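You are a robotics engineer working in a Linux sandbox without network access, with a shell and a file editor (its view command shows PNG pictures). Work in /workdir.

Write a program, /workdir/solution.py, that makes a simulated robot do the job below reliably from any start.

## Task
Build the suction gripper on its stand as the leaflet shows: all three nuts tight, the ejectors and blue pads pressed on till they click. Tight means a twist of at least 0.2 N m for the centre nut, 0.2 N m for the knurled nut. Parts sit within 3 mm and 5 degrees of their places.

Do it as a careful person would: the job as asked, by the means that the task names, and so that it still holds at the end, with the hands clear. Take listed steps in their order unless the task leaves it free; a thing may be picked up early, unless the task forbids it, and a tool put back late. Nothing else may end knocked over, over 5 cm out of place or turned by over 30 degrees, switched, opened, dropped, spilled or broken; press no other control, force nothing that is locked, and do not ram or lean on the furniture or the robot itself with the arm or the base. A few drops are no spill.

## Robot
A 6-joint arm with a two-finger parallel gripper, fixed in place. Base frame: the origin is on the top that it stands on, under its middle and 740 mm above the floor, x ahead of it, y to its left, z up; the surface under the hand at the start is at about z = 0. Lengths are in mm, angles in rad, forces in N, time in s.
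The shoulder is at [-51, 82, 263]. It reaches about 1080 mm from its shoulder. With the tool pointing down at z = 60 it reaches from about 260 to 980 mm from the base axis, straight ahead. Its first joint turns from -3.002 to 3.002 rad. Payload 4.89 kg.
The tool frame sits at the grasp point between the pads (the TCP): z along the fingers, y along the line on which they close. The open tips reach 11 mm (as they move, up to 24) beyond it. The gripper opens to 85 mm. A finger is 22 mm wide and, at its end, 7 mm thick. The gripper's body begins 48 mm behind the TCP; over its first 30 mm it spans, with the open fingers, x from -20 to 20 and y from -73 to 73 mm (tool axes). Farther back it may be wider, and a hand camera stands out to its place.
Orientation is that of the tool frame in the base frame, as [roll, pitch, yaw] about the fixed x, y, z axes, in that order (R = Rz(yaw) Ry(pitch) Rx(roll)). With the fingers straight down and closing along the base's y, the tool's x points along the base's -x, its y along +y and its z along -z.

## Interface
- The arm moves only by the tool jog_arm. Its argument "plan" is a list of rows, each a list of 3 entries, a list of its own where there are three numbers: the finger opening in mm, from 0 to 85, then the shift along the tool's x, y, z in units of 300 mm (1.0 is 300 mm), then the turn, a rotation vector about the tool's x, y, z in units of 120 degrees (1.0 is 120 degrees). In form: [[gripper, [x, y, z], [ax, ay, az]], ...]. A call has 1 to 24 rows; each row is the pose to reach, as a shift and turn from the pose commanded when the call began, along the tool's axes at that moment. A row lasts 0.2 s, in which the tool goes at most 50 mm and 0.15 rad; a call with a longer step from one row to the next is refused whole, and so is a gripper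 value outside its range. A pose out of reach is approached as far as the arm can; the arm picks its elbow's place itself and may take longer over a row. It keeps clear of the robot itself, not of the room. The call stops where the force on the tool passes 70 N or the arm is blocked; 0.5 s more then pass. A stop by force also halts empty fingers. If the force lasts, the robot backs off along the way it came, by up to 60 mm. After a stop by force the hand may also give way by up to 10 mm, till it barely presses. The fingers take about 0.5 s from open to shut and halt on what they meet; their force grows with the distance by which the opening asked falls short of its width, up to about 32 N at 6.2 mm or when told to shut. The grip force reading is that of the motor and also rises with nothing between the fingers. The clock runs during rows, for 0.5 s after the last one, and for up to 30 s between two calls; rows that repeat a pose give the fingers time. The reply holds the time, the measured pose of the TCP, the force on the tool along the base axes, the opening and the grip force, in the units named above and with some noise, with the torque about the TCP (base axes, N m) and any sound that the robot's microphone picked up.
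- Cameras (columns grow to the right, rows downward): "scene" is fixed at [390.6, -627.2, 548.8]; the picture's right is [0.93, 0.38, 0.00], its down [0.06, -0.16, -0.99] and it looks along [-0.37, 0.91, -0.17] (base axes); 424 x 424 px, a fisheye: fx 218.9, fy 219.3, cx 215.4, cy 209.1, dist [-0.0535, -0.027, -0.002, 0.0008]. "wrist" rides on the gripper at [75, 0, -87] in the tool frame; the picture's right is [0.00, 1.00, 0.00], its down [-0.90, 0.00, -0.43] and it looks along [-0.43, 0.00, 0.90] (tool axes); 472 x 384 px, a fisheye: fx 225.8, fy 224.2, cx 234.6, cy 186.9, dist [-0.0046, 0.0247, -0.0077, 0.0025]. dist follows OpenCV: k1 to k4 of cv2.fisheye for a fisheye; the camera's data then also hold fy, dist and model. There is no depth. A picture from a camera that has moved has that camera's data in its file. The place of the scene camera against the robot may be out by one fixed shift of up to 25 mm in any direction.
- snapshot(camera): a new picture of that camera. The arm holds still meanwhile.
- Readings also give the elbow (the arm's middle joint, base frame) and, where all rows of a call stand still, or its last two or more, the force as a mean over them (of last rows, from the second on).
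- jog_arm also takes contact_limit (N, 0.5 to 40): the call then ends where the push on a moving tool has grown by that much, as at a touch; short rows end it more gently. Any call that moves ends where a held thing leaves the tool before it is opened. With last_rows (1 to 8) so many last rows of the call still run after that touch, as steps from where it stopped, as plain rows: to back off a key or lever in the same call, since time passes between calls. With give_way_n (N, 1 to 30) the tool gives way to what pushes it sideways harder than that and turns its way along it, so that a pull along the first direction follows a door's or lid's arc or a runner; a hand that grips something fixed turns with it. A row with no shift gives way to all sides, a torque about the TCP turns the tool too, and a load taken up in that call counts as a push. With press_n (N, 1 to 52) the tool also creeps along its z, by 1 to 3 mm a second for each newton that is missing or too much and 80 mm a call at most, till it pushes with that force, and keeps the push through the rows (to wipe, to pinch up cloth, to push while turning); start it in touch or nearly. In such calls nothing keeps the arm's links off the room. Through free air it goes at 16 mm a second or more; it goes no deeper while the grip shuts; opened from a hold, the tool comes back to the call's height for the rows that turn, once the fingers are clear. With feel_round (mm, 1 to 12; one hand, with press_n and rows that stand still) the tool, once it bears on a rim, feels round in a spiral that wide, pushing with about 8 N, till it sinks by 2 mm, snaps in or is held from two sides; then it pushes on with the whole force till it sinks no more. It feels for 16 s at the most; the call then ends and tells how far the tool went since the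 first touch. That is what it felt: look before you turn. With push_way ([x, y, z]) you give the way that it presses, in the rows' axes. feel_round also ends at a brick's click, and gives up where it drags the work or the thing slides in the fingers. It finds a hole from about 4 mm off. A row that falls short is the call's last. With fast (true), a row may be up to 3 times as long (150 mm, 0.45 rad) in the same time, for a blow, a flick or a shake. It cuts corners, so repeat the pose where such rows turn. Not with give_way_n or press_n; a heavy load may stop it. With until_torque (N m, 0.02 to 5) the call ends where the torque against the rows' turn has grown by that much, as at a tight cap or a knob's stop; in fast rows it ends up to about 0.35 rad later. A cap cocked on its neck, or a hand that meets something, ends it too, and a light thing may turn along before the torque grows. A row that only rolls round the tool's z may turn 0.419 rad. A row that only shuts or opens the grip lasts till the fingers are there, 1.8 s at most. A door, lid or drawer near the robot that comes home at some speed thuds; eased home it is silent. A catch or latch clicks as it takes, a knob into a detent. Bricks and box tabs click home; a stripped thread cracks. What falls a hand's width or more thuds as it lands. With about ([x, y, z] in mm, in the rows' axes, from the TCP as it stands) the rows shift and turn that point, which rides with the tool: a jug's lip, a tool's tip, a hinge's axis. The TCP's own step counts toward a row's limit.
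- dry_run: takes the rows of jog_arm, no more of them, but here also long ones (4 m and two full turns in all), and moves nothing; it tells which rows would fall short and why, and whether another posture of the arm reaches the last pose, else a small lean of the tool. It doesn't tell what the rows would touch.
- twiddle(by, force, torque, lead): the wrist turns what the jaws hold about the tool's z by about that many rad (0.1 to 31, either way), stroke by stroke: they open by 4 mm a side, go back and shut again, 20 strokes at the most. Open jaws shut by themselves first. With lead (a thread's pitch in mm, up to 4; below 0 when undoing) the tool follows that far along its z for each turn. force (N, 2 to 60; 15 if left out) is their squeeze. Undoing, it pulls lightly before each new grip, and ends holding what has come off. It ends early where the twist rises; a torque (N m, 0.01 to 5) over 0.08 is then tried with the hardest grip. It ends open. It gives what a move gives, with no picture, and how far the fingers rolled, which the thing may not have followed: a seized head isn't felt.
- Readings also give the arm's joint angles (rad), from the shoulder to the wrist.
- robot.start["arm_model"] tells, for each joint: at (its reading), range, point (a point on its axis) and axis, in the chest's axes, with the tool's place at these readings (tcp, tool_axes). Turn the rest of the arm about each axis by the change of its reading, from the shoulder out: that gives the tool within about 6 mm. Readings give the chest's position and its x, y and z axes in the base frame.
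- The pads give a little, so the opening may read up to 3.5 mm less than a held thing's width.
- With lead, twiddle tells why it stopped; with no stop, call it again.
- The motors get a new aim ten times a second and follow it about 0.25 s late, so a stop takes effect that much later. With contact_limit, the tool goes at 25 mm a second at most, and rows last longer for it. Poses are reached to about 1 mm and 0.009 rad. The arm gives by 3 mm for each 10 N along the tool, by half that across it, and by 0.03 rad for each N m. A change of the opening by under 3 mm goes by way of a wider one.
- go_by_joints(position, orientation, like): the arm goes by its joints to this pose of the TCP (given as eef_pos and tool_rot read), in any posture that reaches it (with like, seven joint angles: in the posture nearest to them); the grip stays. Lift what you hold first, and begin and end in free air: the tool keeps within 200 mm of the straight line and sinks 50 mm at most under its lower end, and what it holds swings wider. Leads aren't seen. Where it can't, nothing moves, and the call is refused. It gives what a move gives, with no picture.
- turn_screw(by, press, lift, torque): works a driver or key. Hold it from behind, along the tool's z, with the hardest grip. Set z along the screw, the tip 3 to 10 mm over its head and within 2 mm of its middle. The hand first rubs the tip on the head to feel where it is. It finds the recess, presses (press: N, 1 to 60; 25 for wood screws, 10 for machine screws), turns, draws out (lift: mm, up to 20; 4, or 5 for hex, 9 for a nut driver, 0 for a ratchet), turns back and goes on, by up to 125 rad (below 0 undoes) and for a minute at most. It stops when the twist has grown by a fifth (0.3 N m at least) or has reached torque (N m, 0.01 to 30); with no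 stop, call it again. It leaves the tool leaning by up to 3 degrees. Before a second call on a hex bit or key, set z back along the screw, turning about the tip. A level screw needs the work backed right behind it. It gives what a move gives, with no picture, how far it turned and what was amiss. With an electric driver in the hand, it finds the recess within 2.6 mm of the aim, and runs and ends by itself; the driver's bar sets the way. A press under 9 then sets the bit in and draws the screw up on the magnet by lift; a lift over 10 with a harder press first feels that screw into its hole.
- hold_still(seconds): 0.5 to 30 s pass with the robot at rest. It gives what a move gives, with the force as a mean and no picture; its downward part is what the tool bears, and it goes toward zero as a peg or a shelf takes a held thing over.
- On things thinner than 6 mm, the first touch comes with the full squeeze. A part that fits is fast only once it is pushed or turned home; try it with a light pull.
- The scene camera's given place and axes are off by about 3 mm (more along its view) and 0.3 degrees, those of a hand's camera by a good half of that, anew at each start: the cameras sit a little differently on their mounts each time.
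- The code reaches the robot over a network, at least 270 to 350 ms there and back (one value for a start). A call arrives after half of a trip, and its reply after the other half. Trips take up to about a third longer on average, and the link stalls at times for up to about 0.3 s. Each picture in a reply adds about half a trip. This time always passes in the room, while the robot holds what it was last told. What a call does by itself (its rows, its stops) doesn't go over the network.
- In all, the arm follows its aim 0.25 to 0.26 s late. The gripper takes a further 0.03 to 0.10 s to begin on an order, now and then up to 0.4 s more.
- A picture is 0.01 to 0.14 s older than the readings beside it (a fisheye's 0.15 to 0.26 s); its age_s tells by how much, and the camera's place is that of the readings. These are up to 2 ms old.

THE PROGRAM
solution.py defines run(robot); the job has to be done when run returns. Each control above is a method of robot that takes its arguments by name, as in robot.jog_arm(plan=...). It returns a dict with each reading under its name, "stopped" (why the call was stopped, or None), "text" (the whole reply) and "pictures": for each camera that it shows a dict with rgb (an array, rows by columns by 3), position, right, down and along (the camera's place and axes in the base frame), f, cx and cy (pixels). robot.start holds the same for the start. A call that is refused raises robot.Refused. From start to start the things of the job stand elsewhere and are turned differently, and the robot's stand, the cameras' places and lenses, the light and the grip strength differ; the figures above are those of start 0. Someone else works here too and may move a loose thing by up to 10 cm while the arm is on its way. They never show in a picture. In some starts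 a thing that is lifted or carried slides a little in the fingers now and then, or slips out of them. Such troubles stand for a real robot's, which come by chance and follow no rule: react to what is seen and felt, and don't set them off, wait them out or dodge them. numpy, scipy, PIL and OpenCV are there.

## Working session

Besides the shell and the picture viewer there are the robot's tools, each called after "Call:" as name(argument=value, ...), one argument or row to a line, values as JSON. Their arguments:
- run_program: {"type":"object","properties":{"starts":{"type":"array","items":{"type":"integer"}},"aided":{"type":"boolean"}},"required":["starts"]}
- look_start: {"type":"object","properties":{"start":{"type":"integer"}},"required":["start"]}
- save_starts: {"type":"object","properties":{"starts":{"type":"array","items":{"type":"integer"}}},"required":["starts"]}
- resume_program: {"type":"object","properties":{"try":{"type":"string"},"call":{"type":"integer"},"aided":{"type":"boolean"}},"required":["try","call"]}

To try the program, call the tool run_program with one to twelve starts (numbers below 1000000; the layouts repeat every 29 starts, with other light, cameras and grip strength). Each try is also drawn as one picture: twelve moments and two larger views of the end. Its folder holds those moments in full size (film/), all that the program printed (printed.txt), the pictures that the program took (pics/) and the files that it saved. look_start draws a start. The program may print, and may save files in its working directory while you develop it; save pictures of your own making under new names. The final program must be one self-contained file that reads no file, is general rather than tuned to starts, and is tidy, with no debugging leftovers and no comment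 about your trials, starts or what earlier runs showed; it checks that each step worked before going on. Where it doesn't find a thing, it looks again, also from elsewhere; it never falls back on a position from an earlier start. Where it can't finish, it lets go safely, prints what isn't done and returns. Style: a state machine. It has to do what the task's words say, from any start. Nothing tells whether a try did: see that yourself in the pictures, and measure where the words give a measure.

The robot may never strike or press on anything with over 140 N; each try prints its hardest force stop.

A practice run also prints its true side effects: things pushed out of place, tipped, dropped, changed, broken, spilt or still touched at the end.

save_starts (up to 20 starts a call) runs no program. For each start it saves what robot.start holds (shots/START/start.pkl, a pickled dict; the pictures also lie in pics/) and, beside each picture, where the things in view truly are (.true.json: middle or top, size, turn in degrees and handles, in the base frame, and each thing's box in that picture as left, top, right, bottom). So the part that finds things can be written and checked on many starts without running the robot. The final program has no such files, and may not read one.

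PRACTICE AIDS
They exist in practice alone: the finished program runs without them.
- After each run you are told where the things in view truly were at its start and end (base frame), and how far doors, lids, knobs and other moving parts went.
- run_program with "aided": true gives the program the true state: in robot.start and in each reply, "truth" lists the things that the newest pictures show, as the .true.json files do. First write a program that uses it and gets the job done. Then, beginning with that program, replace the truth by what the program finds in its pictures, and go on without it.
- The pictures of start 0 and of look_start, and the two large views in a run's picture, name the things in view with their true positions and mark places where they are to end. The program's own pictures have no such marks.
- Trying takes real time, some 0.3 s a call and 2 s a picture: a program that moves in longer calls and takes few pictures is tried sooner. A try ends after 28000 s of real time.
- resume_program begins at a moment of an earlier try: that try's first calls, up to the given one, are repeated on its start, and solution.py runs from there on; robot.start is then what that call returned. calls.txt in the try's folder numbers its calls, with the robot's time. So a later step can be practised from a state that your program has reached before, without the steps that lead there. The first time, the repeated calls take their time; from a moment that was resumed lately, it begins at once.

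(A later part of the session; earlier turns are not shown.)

```bash
cd /workdir && cat dev/p5_parts.py
```

```text
# ----------------------------------------------------------------- the parts

SIDES = (-1, 1)
STEEP, TOPPLED, UPSIDE_DOWN = 0.72, 1.0, 2.2
DOWELS, DECK = 19.0, 86.0
BEAM_STUDS, EJECTOR_SEATS, POSTS = 122.0, 64.0, list(itertools.product((-17.0, 17.0), (-51.0, 51.0)))


def drilled(shape, top):
    for (z, face), (x, radius) in itertools.product(((top, 1), (0.2, -1)), ((0, 4.1), (DOWELS, 3.1), (-DOWELS, 3.1))):
        shape.ring(z, radius, HOLE, x, face=face)
    return shape


def slab(half_x, half_y, height, rods):
    shape = Shape([block(half_x, half_y, 0, height)], rods).rim(height - 0.2, half_x, half_y, PALE, wall=height - 0.2)
    return drilled(shape.silhouette(PALE, [0], (-1.0, GRAZING)), height - 0.2)


def stand_shape():
    shape = Shape([block(70, 55, 0, 10)], [(0, 0, 10, 40, 27), (0, 0, 40, 50, 31), (0, 0, 50, 97, 3.9)]
                  + [(s * DOWELS, 0, 50, 81, 3) for s in SIDES])
    shape.rim(8.5, 69.8, 54.9, DARK, wall=8.5).ring(50, 30.9, LIGHT, wall=10).flank(53, 93, 3.8, ANY)
    for s in SIDES:
        shape.flank(53, 78, 2.9, ANY, s * DOWELS)
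        shape.ring(11.5, 4.6, LIGHT, s * 57, -42).ring(11.5, 4.6, LIGHT, s * 57, 42)
    return shape


def beam_shape():
    studs = [(s * BEAM_STUDS, 0, 12, 35, 3.9) for s in SIDES]
    dowels = [(s * BEAM_STUDS + t * DOWELS, 0, 12, 19, 2.9) for s in SIDES for t in SIDES]
    pins = [(s * EJECTOR_SEATS + t * 10, 0, 12, 20, 2.4) for s in SIDES for t in SIDES]
    shape = slab(150, 20, 12, studs + dowels + pins)
    for x, *_ in pins:
        shape.flank(13, 18, 2.35, GOLD, x).ring(19, 2.2, GOLD, x, wall=7)
    return shape


def plate_shape():
    rods = [(x, y, *piece) for x, y in POSTS
            for piece in ((8, 12, 7.5), (12, 31, 4.8), (31, 33, 5.9), (33, 42, 2.8))]
    shape = slab(28, 62, 8, rods)
    for x, y in POSTS:
        shape.ring(32.8, 5.85, GOLD, x, y, wall=2).flank(36, 40, 2.8, GOLD, x, y)
    return shape


def ejector_shape():
    shape = Shape([block(18.6, 8.7, 0.1, 23.8)], [(0, 0, 24, 35.5, 6)] + [(s * 13, 0, 24, 29, 4.6) for s in SIDES])
    shape.silhouette(DARK, [0]).ring(35, 6, (1, 0, 0), wall=11).flank(26, 33, 6, (1, 0, 0))
    return shape.ring(29, 4.6, BLUE, -13).ring(29, 4.6, BLUE, 13)


STAND, BEAM, PLATE, EJECTOR = stand_shape(), beam_shape(), plate_shape(), ejector_shape()
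ADAPTER = drilled(Shape(rods=[(0, 0, 0.2, 19.4, 27.4)]).silhouette(RED, [0]).ring(19.4, 27.4, (0.8, -0.4, -0.1)), 19.8)
CENTRE_NUT = Shape(rods=[(0, 0, 5.2, 14, 13.8), (0, 0, 0, 5.2, 7.8)])
CENTRE_NUT.ring(14, 13.7, ANY).ring(14, 4.2, ANY).silhouette(ANY, [0, 1], (-0.5, 0.5))
CENTRE_NUT.ring(5.2, 13.7, ANY, face=-1).ring(0, 4.2, HOLE, face=-1).ring(0, 7.8, ANY, wall=5.2, face=-1)
KNURLED_NUT = Shape(rods=[(0, 0, 5.3, 13.9, 13.63), (0, 0, 0, 5.3, 7.7)]).silhouette(DARK, [0, 1])
PAD = Shape(rods=[(0, 0, 0, 9, 6.4), (0, 0, 10.3, 11.3, 9.2), (0, 0, 19.3, 20.2, 10.1), (0, 0, 9, 19.3, 7)])
PAD.silhouette(BLUE, [0, 1, 2])


def tray_shape(half_x, half_y, height, boxes):
    shape = Shape([block(half_x, half_y, 0, height), *boxes]).rim(height, half_x, half_y, DARK, wall=height)
    for sx, sy in itertools.product(SIDES, SIDES):
        shape.ring(height + 0.7, 2.9, LIGHT, sx * (half_x - 7), sy * (half_y - 7.3))
    return shape


PLATE_RACK = tray_shape(100, 62, 4, [block(87, 4, 4, 16, y=s * 40) for s in SIDES])
BEAM_REST = tray_shape(99.7, 30, 4, [block(4, 26, 4, 16, x=s * 80) for s in SIDES])
PAD_TRAY = tray_shape(109.4, 54.7, 8, [block(2.2, 2.2, 8, 13, x, s * 30) for x in (-78, -26, 26, 78) for s in SIDES])


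def lying(height, lift, roll=0.0, pitch=0.0, turns=1, period=2 * PI):
    """Poses of a thing that is rolled and pitched about the point at that height
    on its axis, with this point at lift above the mat, in so many turns."""
    return [level((0, 0, lift), period * i / turns) @ spin(y=pitch) @ spin(x=roll) @ shift(z=-height)
            for i in range(turns)]


@dataclasses.dataclass(eq=False)
class Kind:
    """A sort of thing: how it is found, held and put on."""
    name: str
    shape: Shape
    paint: str                          # it shows as a patch of this paint,
    half: tuple                         # of this half size,
    height: float                       # this high over the mat
    count: int = 1
    faintest: float = 0.3               # the least score of such a patch
    usual: tuple = (np.eye(4),)         # poses that it lies in, about
    odd: tuple = ()                     # the same when it has toppled
    leans: bool = False                 # whether it is flat and may lie aslant on other things
    symmetry: int = 2                   # turns in which it is the same; many if it is round
    faces: tuple = ()                   # (turn, width) of each way to close the fingers on its sides
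    waist: float = 0.0                  # height of the middle of those faces
    depths: tuple = ()                  # how far the tips may go past the waist, best first
    offsets: tuple = (0,)               # how far off its middle it may be held
    joint: str = "rests"                # rests, screws or snaps
    entry: float = 0.0                  # height over its seat at which it meets the pins

    def holds(self, T):
        """For each way to close the fingers on it as it lies: the frame of the finger tips, and the width."""
        waist, top = self.waist * (0.77 if tilt_of(T) > UPSIDE_DOWN else 1), self.shape.solid.high[2]
        sides = [(spin(z=face) @ shift(z=waist) @ FLIP, width) for face, width in self.faces]
        if self.leans:
            return sides + [(spin(z=face) @ shift(0, s * (10 - width / 2), self.waist) @ spin(x=-s * PI / 2), 2 * self.waist)
                            for face, width in self.faces for s in SIDES]
        return sides + [(shift(z=top / 2) @ spin(x=s * PI / 2), top) for s in SIDES if self.odd]

    def patches(self):
        """The half size and height of its patch; a flat part on its long edge shows another."""
        edge = tuple(half if half == max(self.half) else self.waist for half in self.half)
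        return [(self.half, self.height)] + [(edge, 2 * min(self.half))] * self.leans

    def settled(self, T):
        """How it lies on the mat once it has been let go at T."""
        if not self.leans or tilt_of(T) > 1.3:
            return T
        points = at(T, self.shape.skin)
        foot = points[points[:, 2] < points[:, 2].min() + 0.5].mean(0)
        T = pose(foot, turn(unit(np.cross(T[:3, 2], UP)) * tilt_of(T))) @ shift(*-foot) @ T
        return level(T[:3, 3] * (1, 1, 0), yaw_of(T))

    @property
    def spread(self):
        return np.array([15, 15, 12, 0.3, 0.3, 0.3] if self.leans else [15, 15, FIXED, FIXED, FIXED, 0.3])


def all_round(width):
    return tuple((i * PI / 12, width) for i in range(24))


def slants(height, table):
    return [T for lift, roll, pitch in table for T in lying(height, lift, roll, pitch)]


STANDS = Kind("stand", STAND, "plain", (70, 55), 12)
TRAYS = [Kind("plate rack", PLATE_RACK, "grey", (100, 62), 5), Kind("pad tray", PAD_TRAY, "grey", (109, 55), 8),
         Kind("beam rest", BEAM_REST, "plain", (100, 30), 5)]
ADAPTERS = Kind("flange adapter", ADAPTER, "red", (27, 27), 19, usual=lying(0, 0, turns=10, period=PI),
                faces=all_round(55.5), waist=10, depths=(6, 2, -3), entry=47)
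BEAMS = Kind("cross beam", BEAM, "white", (150, 20), 22, leans=True,
             usual=slants(12, [(12, 0, 0), (28, 0, 0), (25, 0, 0.1), (25, 0, -0.1),
                               (24, 0.3, 0), (24, -0.3, 0), (24, 0.6, 0), (24, -0.6, 0)]),
             odd=lying(6, 20, roll=PI / 2, turns=2) + lying(6, 20, roll=2.18, turns=2),
             faces=((0, 40), (PI, 40)), waist=6, depths=(4, 2.5, 1, -0.5, -2),
             offsets=(0, 10, -10, 20, -20, 32, -32), entry=27)
PLATES = Kind("pad plate", PLATE, "white", (28, 62), 14, count=2, leans=True,
              usual=slants(8, [(8, 0, 0), (22, 0, 0), (18, 0.2, 0), (18, -0.2, 0), (18, 0, 0.3), (18, 0, -0.3)]),
              odd=lying(42, 0, roll=PI) + lying(4, 28, pitch=PI / 2, turns=2) + lying(4, 28, pitch=1.77, turns=2),
              faces=((PI / 2, 56), (-PI / 2, 56)), waist=4, depths=(2.5, 1, -0.5),
              offsets=(0, 10, -10, 20, -20, 32, -32, 44, -44), entry=23)
NUT = dict(odd=lying(14, 0, roll=PI) + lying(9.6, 13.8, roll=PI / 2, turns=24) + lying(9.6, 12.3, roll=0.72, turns=12),
           symmetry=12, faces=all_round(27.6), waist=9.6, depths=(6.5, 4.5, 2.5, 0.5, -1.5),
           offsets=(0, 4, -4, 8, -8), joint="screws", entry=15)
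CENTRE_NUTS = Kind("centre nut", CENTRE_NUT, "white", (13, 13), 14, faintest=0.12, **NUT)
KNURLED_NUTS = Kind("knurled nut", KNURLED_NUT, "black", (13, 13), 11, count=2, faintest=0.2, **NUT)
EJECTORS = Kind("ejector", EJECTOR, "navy", (16, 16), 29, count=2, faintest=0.08,
                usual=lying(0, 0, turns=8, period=PI),
                odd=lying(14, 9, roll=PI / 2, turns=30) + lying(14, 19, pitch=PI / 2, turns=24),
                faces=((0, 18), (PI, 18), (PI / 2, 37.6), (-PI / 2, 37.6)), waist=13, depths=(7, 4, 1, -3),
                offsets=(0, 5, -5, 10, -10), joint="snaps", entry=8)
PADS = Kind("pad", PAD, "blue", (10, 10), 20, count=8, symmetry=12,
            odd=lying(20.7, 0, roll=PI) + lying(11.3, 9.3, roll=1.28, turns=18) + lying(11.3, 9.7, roll=1.53, turns=18),
            faces=all_round(20), waist=15, depths=(9, 6.5, 4, 1.5), offsets=(0, 4, -4, 8, -8), joint="snaps", entry=8)
FINDING_ORDER = [BEAMS, PLATES, *TRAYS, ADAPTERS, PADS, EJECTORS, KNURLED_NUTS, CENTRE_NUTS]


class Seat:
    """The place of one part, on the stand or on a part in an earlier seat."""

    def __init__(self, kind, base, x, y, z):
        self.kind, self.base, self.offset = kind, base, shift(x, y, z)
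        self.part, self.done, self.flipped = None, False, False
        self.setbacks = self.checked = self.moves = self.sweeps = 0

    @property
    def goal(self):
        return self.base.T @ self.offset

    @property
    def T(self):
        return self.goal if self.part is None else self.part.T

    def lined_up(self, T):
        off = gap(self.goal, T)
        return np.linalg.norm(off[:2]) < 2.5 and np.linalg.norm(off[3:5]) < 0.2


def leaflet_order(stand):
    beam = Seat(BEAMS, stand, 0, 0, 70)
    plates = [Seat(PLATES, beam, s * BEAM_STUDS, 0, 12) for s in SIDES]
    return [Seat(ADAPTERS, stand, 0, 0, 50), beam, Seat(CENTRE_NUTS, stand, 0, 0, 82), *plates,
            *[Seat(KNURLED_NUTS, beam, s * BEAM_STUDS, 0, 20) for s in SIDES],
            *[Seat(EJECTORS, beam, s * EJECTOR_SEATS, 0, 12) for s in SIDES],
            *[Seat(PADS, plate, x, y, 34) for plate in plates for x, y in POSTS]]
```

```bash
cd /workdir && cat dev/p3_world.py dev/p4_hand.py; cat tmp/lib.py; cat tmp/dt1.py
```

```text
# --------------------------------------------------------- obstacles and ways

class Thing:
    """A shape in its place, with the latest views that show it there."""

    def __init__(self, shape, T, kind=None, views=()):
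        self.shape, self.T, self.kind, self.views = shape, T, kind, list(views)

    def room(self, centres, radii=0.0, cap=40.0):
        """The least distance between this thing and those spheres, up to the cap."""
        solid = self.shape.solid
        local = self.T[:3, :3].T @ (centres.T - self.T[:3, 3:])
        near = np.maximum(solid.low[:, None] - local, local - solid.high[:, None]).max(0) - radii < cap
        if not near.any():
            return cap
        return min(cap, (solid.distances(local[:, near].T).min(0) - (radii + np.zeros(len(near)))[near]).min())


def blockers(things):
    return [(thing.shape.solid, thing.T) for thing in things]


WRIST_SPHERES = np.array([(0, 0, -95, 39), (0, 0, -130, 40), (0, 0, -170, 42), (0, 0, -210, 44),
                          (0, 0, -260, 46), (80, 0, -100, 26), (48, 0, -120, 24)], float)
CASINGS = np.array([-17, 8, 21, 3, 3])      # from the upper arm on, how far each link stands out of its spheres


def spacing(spheres, others):
    return (np.linalg.norm(spheres[:, None, :3] - others[:, :3], axis=2) - spheres[:, 3:] - others[:, 3]).min()


class Planner:
    """Finds ways on which the arm and the points that ride on the tool touch nothing."""

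    def __init__(self, kinematics, home):
        self.arm, self.home = kinematics, kinematics.coordinates(home)

    def body(self, T, points):
        """Spheres that cover the arm at this pose and the places of the points,
        or None if it is out of reach or brings the robot too near to itself."""
        q = self.arm.joints(T)
        if q is None:
            return None
        links = self.arm.spheres(q)
        trunk, forearm, wrist = links[:3].reshape(-1, 4), links[4], links[5:].reshape(-1, 4)
        head = np.c_[at(T, WRIST_SPHERES[:, :3]), WRIST_SPHERES[:, 3]]
        load = np.c_[at(T, points), np.zeros(len(points))]
        hand = np.vstack([head, load[::len(load) // 120 + 1]])
        if spacing(hand, trunk) < 28 or spacing(wrist, trunk) < 15 or spacing(hand, forearm) < 24:
            return None
        links[2:, :, 3] += CASINGS[:, None]
        return np.vstack([*links[2:], head + (0, 0, 0, 3)]), load[:, :3]

    def each_room(self, T, body, things, caps):
        spheres, load = body
        size = np.sqrt(((load - T[:3, 3]) ** 2).sum(1).max(initial=0))
        for thing, cap in zip(things, caps):
            room = thing.room(spheres[:, :3], spheres[:, 3], cap)
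            if len(load) and apart(thing.T, T) < size + thing.shape.solid.radius + cap:
                room = thing.room(load, cap=room)
            yield room

    def rooms(self, T, points, things):
        body = self.body(T, points)
        return None if body is None else np.array(list(self.each_room(T, body, things, itertools.repeat(40.0))))

    def free(self, T, points, things, least):
        """Whether the pose is in reach, with that much room (one figure, or one for each thing)."""
        body, least = self.body(T, points), np.broadcast_to(least, len(things))
        return body is not None and all(room >= cap for room, cap in zip(self.each_room(T, body, things, least), least))

    def leg(self, a, b, step=45.0):
        """Poses from a (left out) to b, both given as the arm's coordinates."""
        count = 1
        while True:
            poses = [self.arm.tool(a + f * (b - a)) for f in np.linspace(0, 1, count + 1)]
            steps = np.array([gap(A, B) for A, B in zip(poses, poses[1:])])
            need = max(np.linalg.norm(steps[:, :3], axis=1).max(), 320 * np.linalg.norm(steps[:, 3:], axis=1).max()) / step
            if need <= 1:
                return poses[1:]
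            count = int(count * need) + 1

    def way(self, A, B, points, things, margin=15.0):
        """Poses that lead from A to B, with a halt at each corner, or None."""
        a, b = self.arm.coordinates(A), self.arm.coordinates(B)
        end = self.rooms(B, points, things)
        if end is None or a is None:
            return None
        begin = self.rooms(A, points, things)
        least = np.minimum(margin, np.minimum(end, end if begin is None else begin) - 2)

        def clear(c, d, step=15.0):
            poses = self.leg(c, d, step)[:-1 if d is b else None]
            poses = [T for T in poses if begin is not None or apart(T, A) > 60]
            return all(self.free(T, points, things, least) for T in poses)

        for route in itertools.chain(self.routes(a, b), self.grown_routes(a, b, clear)):
            stops = [a, *route, b]
            legs = [(c, d) for c, d in zip(stops, stops[1:]) if np.abs(c - d).max() > 1e-6]
            if all(clear(c, d, step) for step in (60, 15) for c, d in legs):
                return [T for c, d in legs for T in self.leg(c, d) + [self.arm.tool(d)]][:-2] + [B]
        return None

    def routes(self, a, b):
        """The plain routes, lowest first."""
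        def raised(c, height, reach):
            via = c.copy()
            via[2] = max(height, c[2])
            via[1] = np.clip(c[1], reach, 700 - 1.5 * via[2] if self.arm.flipped else 860 - 0.3 * via[2])
            return via

        yield []
        for reach, height in itertools.product((0, 330, 430), (100, 160, 220, 300)):
            up_a, up_b = raised(a, height, reach), raised(b, height, reach)
            yield from ([up_a, up_b], [up_a, np.r_[up_a[:3], up_b[3:]], up_b], [up_a, np.r_[up_b[:3], up_a[3:]], up_b])

    def grown_routes(self, a, b, clear):
        """A route found by growing a tree of random steps from each end till the two meet."""
        random, scale = np.random.default_rng(0), np.array([500, 1, 1, 250, 250, 100])
        trees = [[a]], [[b]]
        for i in range(240):
            tree, other = trees[i % 2], trees[1 - i % 2]
            branch = tree[random.integers(len(tree))]
            pull = self.arm.coordinates(self.arm.tool(branch[-1]) @ shift(z=-60)) if i < 6 else None
            node = branch[-1] + (random.normal(size=6) + (0, 0, 0.7, 0, 0, 0)) * 60 / scale if pull is None else pull
            if not clear(branch[-1], node):
                continue
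            tree.append(branch + [node])
            nearest = min(other, key=lambda nodes: np.linalg.norm((nodes[-1] - node) * scale))
            for route in itertools.islice(self.routes(node, nearest[-1]), 0, 13, 6):
                stops = [node, *route, nearest[-1]]
                if all(clear(c, d, 60) for c, d in zip(stops, stops[1:])):
                    yield (branch + stops + nearest[-2::-1])[::-1 if i % 2 else 1][1:-1]


# ------------------------------------------------------------------ the bench

MAT_LENGTH, MAT_DEPTH = 1280.0, 700.0
MAT = Shape([block(MAT_LENGTH / 2, MAT_DEPTH / 2, -40, 0)]).rim(0, MAT_LENGTH / 2, MAT_DEPTH / 2, GREEN)


def is_green(colours):
    red, green, blue = np.moveaxis(colours, -1, 0)
    return (green > 1.12 * red + 3) & (green > 0.98 * blue) & (green > 45)


def find_mat(views):
    """The pose of the green mat: x along it, y toward its back, where the robot stands."""
    cell, count = 10.0, 300
    steps = (np.arange(count) - (count - 1) / 2) * cell
    points = np.stack([*np.meshgrid(steps, steps), np.zeros((count, count))], -1).reshape(-1, 3)
    green, seen = np.zeros((2, len(points)), bool)
    for view in views:
        near = np.flatnonzero(np.linalg.norm(points - view.eye, axis=1) < 2.6 * view.eye[2])
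        near = near[view.sees(points[near])]
        seen[near] = True
        green[near] |= is_green(view.colours(points[near]))
    votes = np.where(green, 1.0, -0.4 * seen).reshape(count, count).astype(np.float32)
    best = (-np.inf,)
    for degrees in np.arange(0, 180, 1.5):
        matrix = cv2.getRotationMatrix2D(((count - 1) / 2,) * 2, degrees, 1)
        sums = cv2.boxFilter(cv2.warpAffine(votes, matrix, (count, count)), -1,
                             (int(MAT_LENGTH / cell), int(MAT_DEPTH / cell)), normalize=False)
        _, score, _, (column, row) = cv2.minMaxLoc(sums)
        best = max(best, (score, np.radians(degrees), steps[column] - cell / 2, steps[row] - cell / 2))
    score, yaw, x, y = best
    T = level((0, 0, 0), yaw) @ shift(x, y)
    if at(inverse(T), (0, 0, 0))[1] < 0:
        T = T @ spin(z=PI)
    return fit(MAT, T, views, spread=(30, 30, 0.1, 1e-4, 1e-4, 0.03), reaches=(8, 5, 3))[0], score


PANEL = Shape([(-MAT_LENGTH / 2 - 20, MAT_DEPTH / 2 - 5, 0, MAT_LENGTH / 2 + 20, MAT_DEPTH / 2 + 80, 720)])
ROBOT_STAND = Shape([(-150, -235, 76, 150, 140, 100)], [(0, 0, 0, 76, 132), (-100, -180, 100, 1300, 45)])
SLOPE = np.array([0, 0.451, 0.892])
LEAFLET, LEAFLET_ZONE = (Shape([(-half, 0.506 * z + 1, 0, half, 195, z + 19) for z in range(0, 266, 19)])
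                         for half in (212, 320))
LEAFLET.line((-210, 0, 0), (210, 0, 0), -SLOPE, (1, 0, 0))
for end in (-1, 1):
    LEAFLET.line((210 * end, 0, 0), (210 * end, 0, 0) + 200 * SLOPE, (end, 0, 0), (1, 0, 0))


def find_leaflet(mat, views):
    """The pose of the leaflet's lower edge, which stands on the back half of the mat."""
    across, rising = np.linspace(-190, 190, 12), np.linspace(10, 70, 4)
    inside = [(x, 0, 0) + 14 * SLOPE for x in across] + [(x, 0, 0) + s * SLOPE for x in (-198, 198) for s in rising]
    outside = [(x, -12, 0) for x in across] + [(x, 0, 0) + s * SLOPE for x in (-222, 222) for s in rising]
    points, signs = np.array(inside + outside), np.repeat([-1, 1], len(inside))
    poses = [mat @ level((x, y, 0), yaw) for x in range(-300, 301, 10) for y in range(-20, 221, 10)
             for yaw in np.arange(-0.35, 0.36, 0.04)]
    points = np.array([at(T, points) for T in poses])
    scores = sum(((is_green(view.colours(points)) - 0.5) * view.sees(points) * signs).mean(1)
                 for view in views) / len(views)
    T = poses[scores.argmax()]
    board = Shape([(-200, 100, 0, 200, 195, 1)])
    board.tops = LEAFLET.tops
    return fit(board, T, views, spread=(20, 20, 0.1, 1e-4, 1e-4, 0.05), reaches=(6, 4, 2))


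# -------------------------------------------------------------------- motion

def between(A, B, step=45.0, angle=0.135):
    """Poses on the straight way from A (left out) to B."""
    way, vector = B[:3, 3] - A[:3, 3], gap(A, B)[3:]
    count = int(max(np.linalg.norm(way) / step, np.linalg.norm(vector) / angle)) + 1
    return [pose(A[:3, 3] + way * f, A[:3, :3] @ turn(vector * f))
            for f in np.arange(1, count + 1) / count]


WOBBLE = [spin(*[angle] * 3) for angle in (0.014, -0.011, 0.008, -0.005, 0.003, -0.0015, 0)]


class Hand:
    """The robot's controls in terms of poses.  T is the measured pose of the tool
    and aim the commanded one; sure tells whether aim is known exactly."""

    def __init__(self, robot):
        self.robot = robot
        self.opening, self.snapped = 85.0, False
        self.note(robot.start, lost=True)
        self.sightings = []
        self.mount = inverse(self.T) @ given_pose(robot.start["pictures"]["wrist"])
        self.first_view = self.view(robot.start["pictures"]["wrist"])

    def note(self, reply, lost=False):
        self.reply = reply
        self.T = pose(reply["eef_pos"], Rotation.from_euler("xyz", reply["tool_rot"]).as_matrix())
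        self.force = np.array(reply.get("mean force", reply["wrist_force"]), float)
        self.width = reply["width"]
        self.listen(reply)
        if lost:
            self.aim, self.sure = self.T, False
        return reply

    def listen(self, reply):
        sounds = [line for line in reply.get("text", "").splitlines() if line.startswith("heard")]
        self.snapped |= any("snap" in sound or "click" in sound for sound in sounds)

    def rows(self, poses):
        steps = [gap(self.aim, T) for T in poses]
        return [[float(self.opening), (s[:3] / 300).tolist(), (s[3:] / (2 * PI / 3)).tolist()]
                for s in steps]

    def follow(self, poses, **options):
        """Goes through the poses; returns why it was stopped, or None."""
        while poses:
            count = 1
            while count < min(24, len(poses)) and np.linalg.norm(gap(self.aim, poses[count])[3:]) < 2.7:
                count += 1
            batch, poses = poses[:count], poses[count:]
            reply = self.robot.jog_arm(plan=self.rows(batch), **options)
            stop = reply["stopped"] or next((words for words in ("out of reach", "leant on something") if words in reply["text"]), None)
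            self.aim = batch[-1]
            self.note(reply, lost=bool(stop))
            if stop:
                return stop
        return None

    def line(self, T, step=45.0, **options):
        return self.follow(between(self.aim, T, step), **options)

    def feel(self, T, limit, step=2.5):
        """Goes slowly to T; tells whether it touched something on the way."""
        return self.line(T, step, contact_limit=limit) is not None

    def settle(self, T, tolerance):
        """Goes to T and shakes the joints loose till the tool stands within that tolerance sideways."""
        self.resync()
        poses = between(self.aim, T, 12.0)
        for shaken in range(3):
            stop, off = self.follow(poses), gap(T, self.T)[:2]
            if stop or np.linalg.norm(off) < tolerance:
                return
            poses = [T @ shift(*-0.8 * off * shaken) @ wobble for wobble in WOBBLE]

    def resync(self):
        """Makes the commanded pose known again; the tool has to be in free air."""
        if not self.sure:
            with contextlib.suppress(self.robot.Refused):
                self.swing(self.aim, self.reply["joint angles"])

    def swing(self, T, joints):
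        """Goes to T by the joints, in the posture nearest to those."""
        angles = Rotation.from_matrix(T[:3, :3]).as_euler("xyz")
        self.note(self.robot.go_by_joints(position=T[:3, 3].tolist(), orientation=angles.tolist(), like=list(joints)))
        self.aim, self.sure = T, True

    def press(self, force, rows, **options):
        """Pushes along the tool, giving way sideways or feeling round."""
        options = options or {"give_way_n": 1.5}
        self.note(self.robot.jog_arm(plan=self.rows([self.aim] * rows), press_n=force, **options), lost=True)

    def twiddle(self, by, **options):
        return self.note(self.robot.twiddle(by=by, **options), lost=True)

    def grip(self, opening):
        self.opening = float(np.clip(opening, 0, 85))
        self.follow([self.aim])

    def rest(self, seconds=0.5):
        self.note(self.robot.hold_still(seconds=seconds))

    def view(self, picture):
        """A picture's own data give the pose of its moment, apart from two fixed shifts
        against the readings: one in the tool's axes and one in the base's."""
        given = given_pose(picture)
        self.sightings.append((self.T, given))
        tools, cameras = np.array(self.sightings[:14]).transpose(1, 0, 2, 3)
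        terms = np.vstack([np.hstack([T[:3, :3], np.eye(3)]) for T in tools] + [0.1 * np.eye(6)[3:]])
        shifts = np.linalg.lstsq(terms, np.r_[(cameras - tools)[:, :3, 3].ravel(), 0, 0, 0], rcond=None)[0]
        twist = Rotation.from_matrix(tools[:, :3, :3].transpose(0, 2, 1) @ cameras[:, :3, :3]).mean()
        tool = shift(*-shifts[3:]) @ given @ inverse(pose(shifts[:3], twist.as_matrix()))
        return View(picture, tool, self.mount, self.width)

    def look(self):
        reply = self.robot.snapshot(camera="wrist")
        self.listen(reply)
        return self.view(reply["pictures"]["wrist"])
import sys,pickle,glob,os,json
exec(''.join(open(f).read() for f in sorted(glob.glob('/workdir/dev/p[1-8]_*.py'))))
np.set_printoptions(precision=2,suppress=True,linewidth=170)
_a=np.arctan2(0.431,0.9023); NOM=pose([75,0,-87.25],np.array([[0,1,0],[-np.cos(_a),0,-np.sin(_a)],[-np.sin(_a),0,np.cos(_a)]]).T)
RUNS=sorted([r.split('/')[-2] for r in glob.glob('/workdir/runs/01[012]*/survey.pkl')],key=lambda s:int(s.split('start')[1]))
def draw(view,items,S=4,half=(70,60),centre=None,others=()):
    c=view.project(items[0][1][:3,3] if centre is None else np.array(centre,float)); x0=int(c[0]-half[0]); y0=int(c[1]-half[1])
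    M=np.array([[S,0,-(x0-0.5)*S-0.5],[0,S,-(y0-0.5)*S-0.5]],float)
    im=cv2.warpAffine(view.rgb[:,:,::-1].copy(),M,(int(2*half[0]*S),int(2*half[1]*S)),flags=cv2.INTER_CUBIC)
    for shape,T in items:
        o=Outline(shape,T,view,others).search(1.5); m=o.misses(T) if len(o.points) else []
        for p,w,e in zip(o.pixels,o.weights,m):
            q=M@[p[0],p[1],1]
            cv2.circle(im,(int(q[0]*16),int(q[1]*16)),18,(0,255,255) if (w>0.25 and abs(e)<0.8) else (255,0,255),-1,cv2.LINE_AA,4)
    return im
def grid(ims,n,out='/workdir/tmp/a.png'):
    ims=list(ims)
    while len(ims)%n: ims.append(np.zeros_like(ims[0]))
    cv2.imwrite(out,np.vstack([np.hstack(ims[i:i+n]) for i in range(0,len(ims),n)]))
def survey(run):
    d=pickle.load(open(f'/workdir/runs/{run}/survey.pkl','rb'))
    d['views']=[View(pic,given_pose(pic)@inverse(NOM),NOM,w) for tag,pic,tool,w in d['log']]; return d
def tri(obs):
    A=np.zeros((3,3));b=np.zeros(3)
    for v,uv in obs:
        d=v.rays(uv); M=np.eye(3)-np.outer(d,d); A+=M; b+=M@v.eye
    P=np.linalg.solve(A,b)
    return P,[round(float(np.linalg.norm(v.project(P)-uv)),1) for v,uv in obs]
def ortho(v,T,w,h,res,z=0):
    xs=np.arange(-w/2,w/2+1e-6,res); ys=-np.arange(-h/2,h/2+1e-6,res)
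    P=at(T,np.stack([*np.meshgrid(xs,ys),np.full((len(ys),len(xs)),z)],-1))
    return v.colours(P)[:,:,::-1].astype(np.uint8).copy()
KIND={k.name:k for k in FINDING_ORDER+[STANDS]}
def load(run):
    d=pickle.load(open((glob.glob(f'/workdir/runs/{run}/views.pkl')+glob.glob(f'/workdir/runs/{run}*/views.pkl'))[0],'rb')); V=[]
    for t,rgb,tool,op,f,c,dist,held,things in d['views']:
        v=View(dict(f=f[0],fy=f[1],cx=c[0],cy=c[1],dist=dist,rgb=rgb),tool,d['mount'],op); v.t,v.held,v.things=t,held,things; V.append(v)
    d['V']=V; return d
def label(im,t): cv2.putText(im,str(t),(4,16),0,0.55,(0,0,255),2); return im
def raw(v,P,S=4,half=(50,45)): return draw(v,[],S,half,P)
def bench_at(d,i,drop=None):
    b=Bench(d['mat']); b.unknown=[]; b.furniture.append(Thing(LEAFLET,d['leaflet']))
    st=[T for n,T in d['V'][i].things if n=='stand'][0]
    for n,T in d['V'][i].things:
        k=KIND[n]
        if drop is not None and np.linalg.norm(T[:3,3]-drop)<25 and k.faces: continue
        (b.fixtures if not k.faces else b.built if T[2,3]>45 and np.linalg.norm(at(inverse(st),T[:3,3])[:2]/(160,70))<1.3 else b.loose).append(Thing(k.shape,T,k))
    return b
def track(d,name,P=None,R=150):
    last=None
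    for i,tr in enumerate(d['truths']):
        cur=sorted((tuple(t['centre']),t['tilt']) for t in tr or [] if name in t['name'] and (P is None or np.linalg.norm(np.array(t['centre'])-P)<R))
        if cur and cur!=last: print(i,d['V'][i].t,cur); last=cur
import types,time
def job_at(d,i,drop=None):
    J=Job.__new__(Job); J.arm=Kinematics(d['start']); b=J.bench=bench_at(d,i,drop)
    J.planner=Planner(J.arm,pose(at(b.mat,(0,-150,250)),FLIP[:3,:3]))
    J.home=level(at(b.mat,(0,-170,330)),yaw_of(b.mat)-PI/2)@FLIP
    J.hand=types.SimpleNamespace(mount=d['mount'],aim=J.home,T=J.home,width=85,opening=85,reply={'joint angles':[0]*7,'time_s':0})
    J.grasper=Grasper(J.planner,b,J.hand); J.seats=leaflet_order([t for t in b.fixtures if t.kind is STANDS][0]); J.hints=[];J.missed=[];J.shunned=[];J.bad_spots=[];J.held=None;J.setbacks=0
    for s in J.seats:
        for t in b.built:
            if t.kind is s.kind and apart(t.T,s.goal)<8: s.part=t; s.done=True
    J.seat=next((s for s in J.seats if not s.done),None)
    return J
def show(g,p): return g and 'cost %.1f sq %d flip %d open %d back %d worldlean %d tip %s'%(g.cost,g.square,g.flipped,g.opening,g.back,np.degrees(PI-tilt_of(p.T@g.tool)),at(g.tool,(0,0,tip_reach(g.width))))
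# replay of detect() calls against the truth:  dt.py DIR RUN...
import sys,re
src=open('/workdir/tmp/lib.py').read().replace("/workdir/dev/","/workdir/%s/"%sys.argv[1]); exec(src)
def kindof(n):
    n=n.rstrip(' 0123456789'); return next((k for k in FINDING_ORDER if k.faces and n.endswith(k.name)),None)
for run in sys.argv[2:]:
    d=load(run); V=d['V']; L=open(f'/workdir/runs/{run}/log.txt').read().splitlines(); last=None; seen={}
    for k,l in enumerate(L):
        m=re.search(r' look (\d+)',l)
        if m: last=int(m.group(1))
        m=re.search(r' detect (\d+)',l); first=l.split()[1]=='SAY' and 'found' in l
        if not first: continue
        if first:
            n=last-3; b=bench_at(d,last+1); b.loose=[]; b.fixtures=b.fixtures[:1]
        else: n=int(m.group(1)); b=bench_at(d,last)
        views=V[last+1-n:last+1]; old=list(b.loose)
        truth={}
        for i in range(last+1-n,last+1):
            for t in d['truths'][i] or []:
                if kindof(t['name']): truth[(kindof(t['name']),tuple(np.round(np.array(t['centre'])/6)))]=t
        near=lambda t,c:np.linalg.norm(at(t.T,(t.shape.solid.low+t.shape.solid.high)/2)-c)<(9 if t.kind.leans else 5)
        want=[(kk[0],t) for kk,t in truth.items() if t['centre'][2]>-20 and not any(x.kind is kk[0] and near(x,t['centre']) for x in b.things())]
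        key=str([(kk.name,t['centre']) for kk,t in want]); seen[key]=seen.get(key,0)+1
        if seen[key]>4: continue
        t0=time.process_time(); b.detect(views); new=[t for t in b.loose if t not in old]; msg=[]
        for kk,t in want:
            if not any(x.kind is kk and near(x,t['centre']) for x in new):
                r=[i for i,x in enumerate(b.doubts) if x.kind is kk and np.linalg.norm(middle_of(kk,x.T)-t['centre'])<14]
                msg.append(('doubt%d '%r[0] if r else 'MISS ')+f"{kk.name} {t['centre']} {t['tilt']}")
        msg+=['WRONG %s %s %d'%(x.kind.name,np.round(middle_of(x.kind,x.T)),np.degrees(tilt_of(x.T))) for x in new if not any(kk is x.kind and near(x,t['centre']) for kk,t in want)]
        print(run,last,n,'new',len(new),'doubts',len(b.doubts),'fix',len(b.fixtures),'%.0f s'%(time.process_time()-t0),*msg,flush=True)
```

```bash
cd /workdir && cat dev/dbg.py dev/fault.py; cat tmp/ed.py tmp/w.sh
```

```text
# ======== development only
import pickle, time as _time
STD=('time_s','eef_pos','tool_rot','wrist_force','mean force','moment','width','grip_force','joint angles','elbow','joints allow a turn about the tool\'s z of','chest position','chest axes')
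def run(robot):
    np.set_printoptions(precision=2,suppress=True,linewidth=200)
    J=Job(robot); H=J.hand; out=open('log.txt','w'); views=[]
    def log(*a): print(f"{H.reply['time_s']:7.1f}",*a,file=out,flush=True)
    def G(g): return np.r_[g[:3],np.degrees(g[3:])]
    def wrap_(obj,name,after,before=None):
        f=getattr(obj,name)
        def g(*a,**k):
            b=before(*a,**k) if before else None
            r=f(*a,**k); after(r,b,*a,**k); return r
        g.__name__=name; setattr(obj,name,g)
    def extra(r): return [l[:110] for l in r['text'].splitlines() if l.split(':')[0] not in STD]
    def noted(r,b,reply,**k):
        e=[l for l in extra(reply) if 'changed by as much' not in l and 'stops so far' not in l and 'hardest press' not in l]
        if 'leant' in reply.get('text',''): print(f"{H.reply['time_s']:.0f}",'LEANT',e[0])
        if e: log('    reply',e)
    wrap_(H,'note',noted)
    wrap_(H,'look',lambda v,b:(views.append((H.reply['time_s'],v.rgb,v.tool,v.opening,v.focal,v.centre,v.dist,J.held,[(t.kind.name,t.T) for t in J.bench.things()] if hasattr(J,'bench') else [])),log('    look',len(views)-1)))
    J.say=lambda t:(log('SAY',t),None if t.endswith(' is on') or t.startswith('found') or t.startswith('put the') else print(f"{H.reply['time_s']:.0f}",t[:70]))
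    truths=[]
    def snap_(camera,f=robot.snapshot):
        r=f(camera=camera); truths.append(r.get('truth')); return r
    robot.snapshot=snap_
    wrap_(J,'plan',lambda r,b,part,aside:log('plan',part.kind.name,part.T[:3,3],'tilt',round(np.degrees(tilt_of(part.T))),'aside',aside,r and ('cost %.1f sq %d flip %d open %d back %d worldlean %d'%(J.grasp.cost,J.grasp.square,J.grasp.flipped,J.grasp.opening,J.grasp.back,np.degrees(PI-tilt_of(part.T@J.grasp.tool))),'tip',at(J.grasp.tool,(0,0,tip_reach(J.grasp.width)))),'cpu %.1f'%(_time.process_time()-b)),lambda *a:_time.process_time())
    wrap_(J,'measure_hold',lambda r,b,**k:log('  hold q %.2f'%r[1],'change',G(gap(inverse(b),inverse(J.held))),'mid',middle_of(J.part.kind,J.held),'w',H.width),lambda **k:J.held)
    def pressed(r,b,force,rows,**k):
        s=J.seat
        if J.held is not None:
            g=G(gap(s.goal,H.T@J.held)); g[5]=wrap(g[5],360/s.kind.symmetry); T=H.T@J.held
            log('  press',force,k,'off',g[:3],'tilt %.1f yaw %.1f'%(np.degrees(tilt_of(T)),wrap(np.degrees(yaw_of(T)-yaw_of(s.goal)),360/s.kind.symmetry)),'F',s.goal[:3,:3].T@H.force)
        else: log('  press',force,'tool',at(inverse(s.goal),H.T[:3,3]),H.force)
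    wrap_(H,'press',pressed)
    wrap_(H,'settle',lambda r,b,T,tol:log('  settle',G(gap(T,H.T)),'%.1f s'%(H.reply['time_s']-b)),lambda *a:H.reply['time_s'])
    wrap_(H,'feel',lambda r,b,T,*l:log('  feel touched' if r else '  feel',gap(T,H.T)[:3]))
    wrap_(H,'grip',lambda r,b,o:log('  grip',round(o,1),H.width,H.force) if J.grasp and o<J.grasp.width-5 else None)
    wrap_(H,'twiddle',lambda r,b,by,**k:log('  twiddle',round(by,1),'tool',at(inverse(J.seat.goal),H.T[:3,3]),'w',H.width))
    wrap_(J,'seen_at_seat',lambda r,b:log('  height',None if r is None else round(gap(J.seat.goal,r)[2],2),'' if r is None else G(gap(J.seat.goal,r)),'checking' if J.seat.part is None else ''))
    wrap_(J,'measure_built',lambda r,b:log('  built',[(s.kind.name,G(gap(s.goal,s.T))) for s in J.seats if s.kind.leans and s.done]))
    def surveyed(r,b):
        log('mount',H.mount[:3,3],'stand',J.bench.fixtures[0].T[:3,3],np.degrees(yaw_of(J.bench.fixtures[0].T)),[t.kind.name for t in J.bench.fixtures])
        wrap_(J.bench,'refresh',lambda r,b,part,v:log('  refresh',r,G(gap(b,part.T))),lambda part,v:part.T)
        wrap_(J.bench,'detect',lambda r,b,v:log('  detect',len(v),[(t.kind.name,t.T[:3,3],round(np.degrees(tilt_of(t.T)))) for t in J.bench.loose if t not in b]),lambda v:list(J.bench.loose))
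    wrap_(J,'survey',surveyed)
    try: J.run()
    finally:
        log('cpu',_time.process_time())
        pickle.dump(dict(views=views,truths=truths,mount=H.mount,mat=J.bench.mat,leaflet=J.leaflet.T,start={k:v for k,v in robot.start.items() if k!='pictures'}),open('views.pkl','wb'))


# ======== development only
import pickle, time as _time
STD=('time_s','eef_pos','tool_rot','wrist_force','mean force','moment','width','grip_force','joint angles','elbow','joints allow a turn about the tool\'s z of','chest position','chest axes')
FAULTS=dict(slip=0.14,most=4,flip=0.25)
def run(robot):
    np.set_printoptions(precision=2,suppress=True,linewidth=200)
    J=Job(robot); H=J.hand; out=open('log.txt','w'); views=[]
    def log(*a): print(f"{H.reply['time_s']:7.1f}",*a,file=out,flush=True)
    def G(g): return np.r_[g[:3],np.degrees(g[3:])]
    def wrap_(obj,name,after,before=None):
        f=getattr(obj,name)
        def g(*a,**k):
            b=before(*a,**k) if before else None
            r=f(*a,**k); after(r,b,*a,**k); return r
        g.__name__=name; setattr(obj,name,g)
    def extra(r): return [l[:110] for l in r['text'].splitlines() if l.split(':')[0] not in STD]
    def noted(r,b,reply,**k):
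        e=[l for l in extra(reply) if 'changed by as much' not in l and 'stops so far' not in l and 'hardest press' not in l]
        if 'leant' in reply.get('text',''): print(f"{H.reply['time_s']:.0f}",'LEANT',e[0])
        if e: log('    reply',e)
    wrap_(H,'note',noted)
    wrap_(H,'look',lambda v,b:(views.append((H.reply['time_s'],v.rgb,v.tool,v.opening,v.focal,v.centre,v.dist,J.held,[(t.kind.name,t.T) for t in J.bench.things()] if hasattr(J,'bench') else [])),log('    look',len(views)-1)))
    J.say=lambda t:(log('SAY',t),None if t.endswith(' is on') or t.startswith('found') or t.startswith('put the') else print(f"{H.reply['time_s']:.0f}",t[:70]))
    truths=[]
    def snap_(camera,f=robot.snapshot):
        r=f(camera=camera); truths.append(r.get('truth')); return r
    robot.snapshot=snap_
    wrap_(J,'plan',lambda r,b,part,aside:log('plan',part.kind.name,part.T[:3,3],'tilt',round(np.degrees(tilt_of(part.T))),'aside',aside,r and ('cost %.1f sq %d flip %d open %d back %d worldlean %d'%(J.grasp.cost,J.grasp.square,J.grasp.flipped,J.grasp.opening,J.grasp.back,np.degrees(PI-tilt_of(part.T@J.grasp.tool))),'tip',at(J.grasp.tool,(0,0,tip_reach(J.grasp.width)))),'cpu %.1f'%(_time.process_time()-b)),lambda *a:_time.process_time())
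    wrap_(J,'measure_hold',lambda r,b,**k:log('  hold q %.2f'%r[1],'change',G(gap(inverse(b),inverse(J.held))),'mid',middle_of(J.part.kind,J.held),'w',H.width),lambda **k:J.held)
    def pressed(r,b,force,rows,**k):
        s=J.seat
        if J.held is not None:
            g=G(gap(s.goal,H.T@J.held)); g[5]=wrap(g[5],360/s.kind.symmetry); T=H.T@J.held
            log('  press',force,k,'off',g[:3],'tilt %.1f yaw %.1f'%(np.degrees(tilt_of(T)),wrap(np.degrees(yaw_of(T)-yaw_of(s.goal)),360/s.kind.symmetry)),'F',s.goal[:3,:3].T@H.force)
        else: log('  press',force,'tool',at(inverse(s.goal),H.T[:3,3]),H.force)
    wrap_(H,'press',pressed)
    wrap_(H,'settle',lambda r,b,T,tol:log('  settle',G(gap(T,H.T)),'%.1f s'%(H.reply['time_s']-b)),lambda *a:H.reply['time_s'])
    wrap_(H,'feel',lambda r,b,T,*l:log('  feel touched' if r else '  feel',gap(T,H.T)[:3]))
    wrap_(H,'grip',lambda r,b,o:log('  grip',round(o,1),H.width,H.force) if J.grasp and o<J.grasp.width-5 else None)
    wrap_(H,'twiddle',lambda r,b,by,**k:log('  twiddle',round(by,1),'tool',at(inverse(J.seat.goal),H.T[:3,3]),'w',H.width))
    wrap_(J,'seen_at_seat',lambda r,b:log('  height',None if r is None else round(gap(J.seat.goal,r)[2],2),'' if r is None else G(gap(J.seat.goal,r)),'checking' if J.seat.part is None else ''))
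    wrap_(J,'measure_built',lambda r,b:log('  built',[(s.kind.name,G(gap(s.goal,s.T))) for s in J.seats if s.kind.leans and s.done]))
    def surveyed(r,b):
        log('mount',H.mount[:3,3],'stand',J.bench.fixtures[0].T[:3,3],np.degrees(yaw_of(J.bench.fixtures[0].T)),[t.kind.name for t in J.bench.fixtures])
        wrap_(J.bench,'refresh',lambda r,b,part,v:log('  refresh',r,G(gap(b,part.T))),lambda part,v:part.T)
        wrap_(J.bench,'detect',lambda r,b,v:log('  detect',len(v),[(t.kind.name,t.T[:3,3],round(np.degrees(tilt_of(t.T)))) for t in J.bench.loose if t not in b]),lambda v:list(J.bench.loose))
    wrap_(J,'survey',surveyed)
    rnd=np.random.default_rng(int(np.asarray(robot.start['pictures']['wrist']['rgb']).sum())%100003)
    plain_travel,plain_put_on,plain_rests=J.travel,J.put_on,ways_to_rest
    state=dict(slips=0,flipped=set(),over=0)
    def drop():
        o=H.opening; H.opening=min(85,J.grasp.width+22); H.follow([H.aim]*3); H.opening=o; H.follow([H.aim]*3)
    def travel(T,way=None):
        if J.held is not None and state['slips']<FAULTS['most'] and rnd.random()<FAULTS['slip']:
            way=way or J.way_to(T)
            if way:
                k=min(len(way),1+int(rnd.random()*len(way)*1.3)); H.follow(way[:k]); J.check_hold(); state['slips']+=1
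                P=at(inverse(J.bench.fixtures[0].T),(H.T@J.held)[:3,3])
                print(f"{H.reply['time_s']:.0f} INJECT {J.part.kind.name} at {np.round(P)}"); log('INJECT',J.part.kind.name,P)
                drop(); J.check_hold(); raise Setback('still held after the injected slip')
        return plain_travel(T,way)
    J.travel=travel
    def put_on():
        k=J.part.kind
        if k.leans and k.name not in state['flipped'] and rnd.random()<FAULTS['flip']:
            state['flipped'].add(k.name)
            with J.arm.posture(J.arm.flipped): spot=J.free_spot(J.part,J.grasp,J.held)
            for z,s in itertools.product((85,110),(1,-1)):
                if spot is None: break
                T=shift(z=z)@spot@inverse(J.held)@spin(x=s*1.4); way=J.planner.free(T,J.riding(),J.bench.obstacles(),12) and J.way_to(T)
                if way:
                    plain_travel(T,way); print(f"{H.reply['time_s']:.0f} INJECT flip {k.name}"); log('INJECT flip')
                    state['over']=k is PLATES and rnd.random()<0.6
                    drop(); J.check_hold()
        return plain_put_on()
    J.put_on=put_on
    def rests(kind,T,frame,sideways):
        if state['over'] and kind is PLATES and tilt_of(T)>TOPPLED and not sideways:
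            yield 1.0,[pose(R=turn(s*2.5*frame[:3,0])) for s in SIDES]
        else: yield from plain_rests(kind,T,frame,sideways)
    globals()['ways_to_rest']=rests
    plain_let_go=J.let_go
    def let_go(*a):
        if J.part.kind is PLATES and tilt_of(H.T@J.held)>2: state['over']=0; print('INJECT over')
        plain_let_go(*a)
    J.let_go=let_go
    try: J.run()
    finally:
        log('cpu',_time.process_time())
        pickle.dump(dict(views=views,truths=truths,mount=H.mount,mat=J.bench.mat,leaflet=J.leaflet.T,start={k:v for k,v in robot.start.items() if k!='pictures'}),open('views.pkl','wb'))
import glob
def sub(n,a,b):
    f=glob.glob(f'/workdir/dev/p{n}_*.py')[0] if isinstance(n,int) else n
    s=open(f).read(); assert s.count(a)==1,(f,a[:80],s.count(a)); open(f,'w').write(s.replace(a,b))
def span(n,a,z,b):
    f=glob.glob(f'/workdir/dev/p{n}_*.py')[0]
    s=open(f).read(); assert s.count(a)==1,(f,a,s.count(a)); i=s.index(a); j=s.index(z,i+1) if z else len(s); open(f,'w').write(s[:i]+b+s[j:])
#!/bin/bash
# w.sh run_start t0 t1
awk -v a=$2 -v b=$3 '$1>=a && $1<=b' /workdir/runs/$1/log.txt | sed 's/array//g; s/np.float64//g; s/  */ /g; s/\[ /[/g; s/; the commanded pose.*//; s/worldlean/wl/' | cut -c1-${4:-170}
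```

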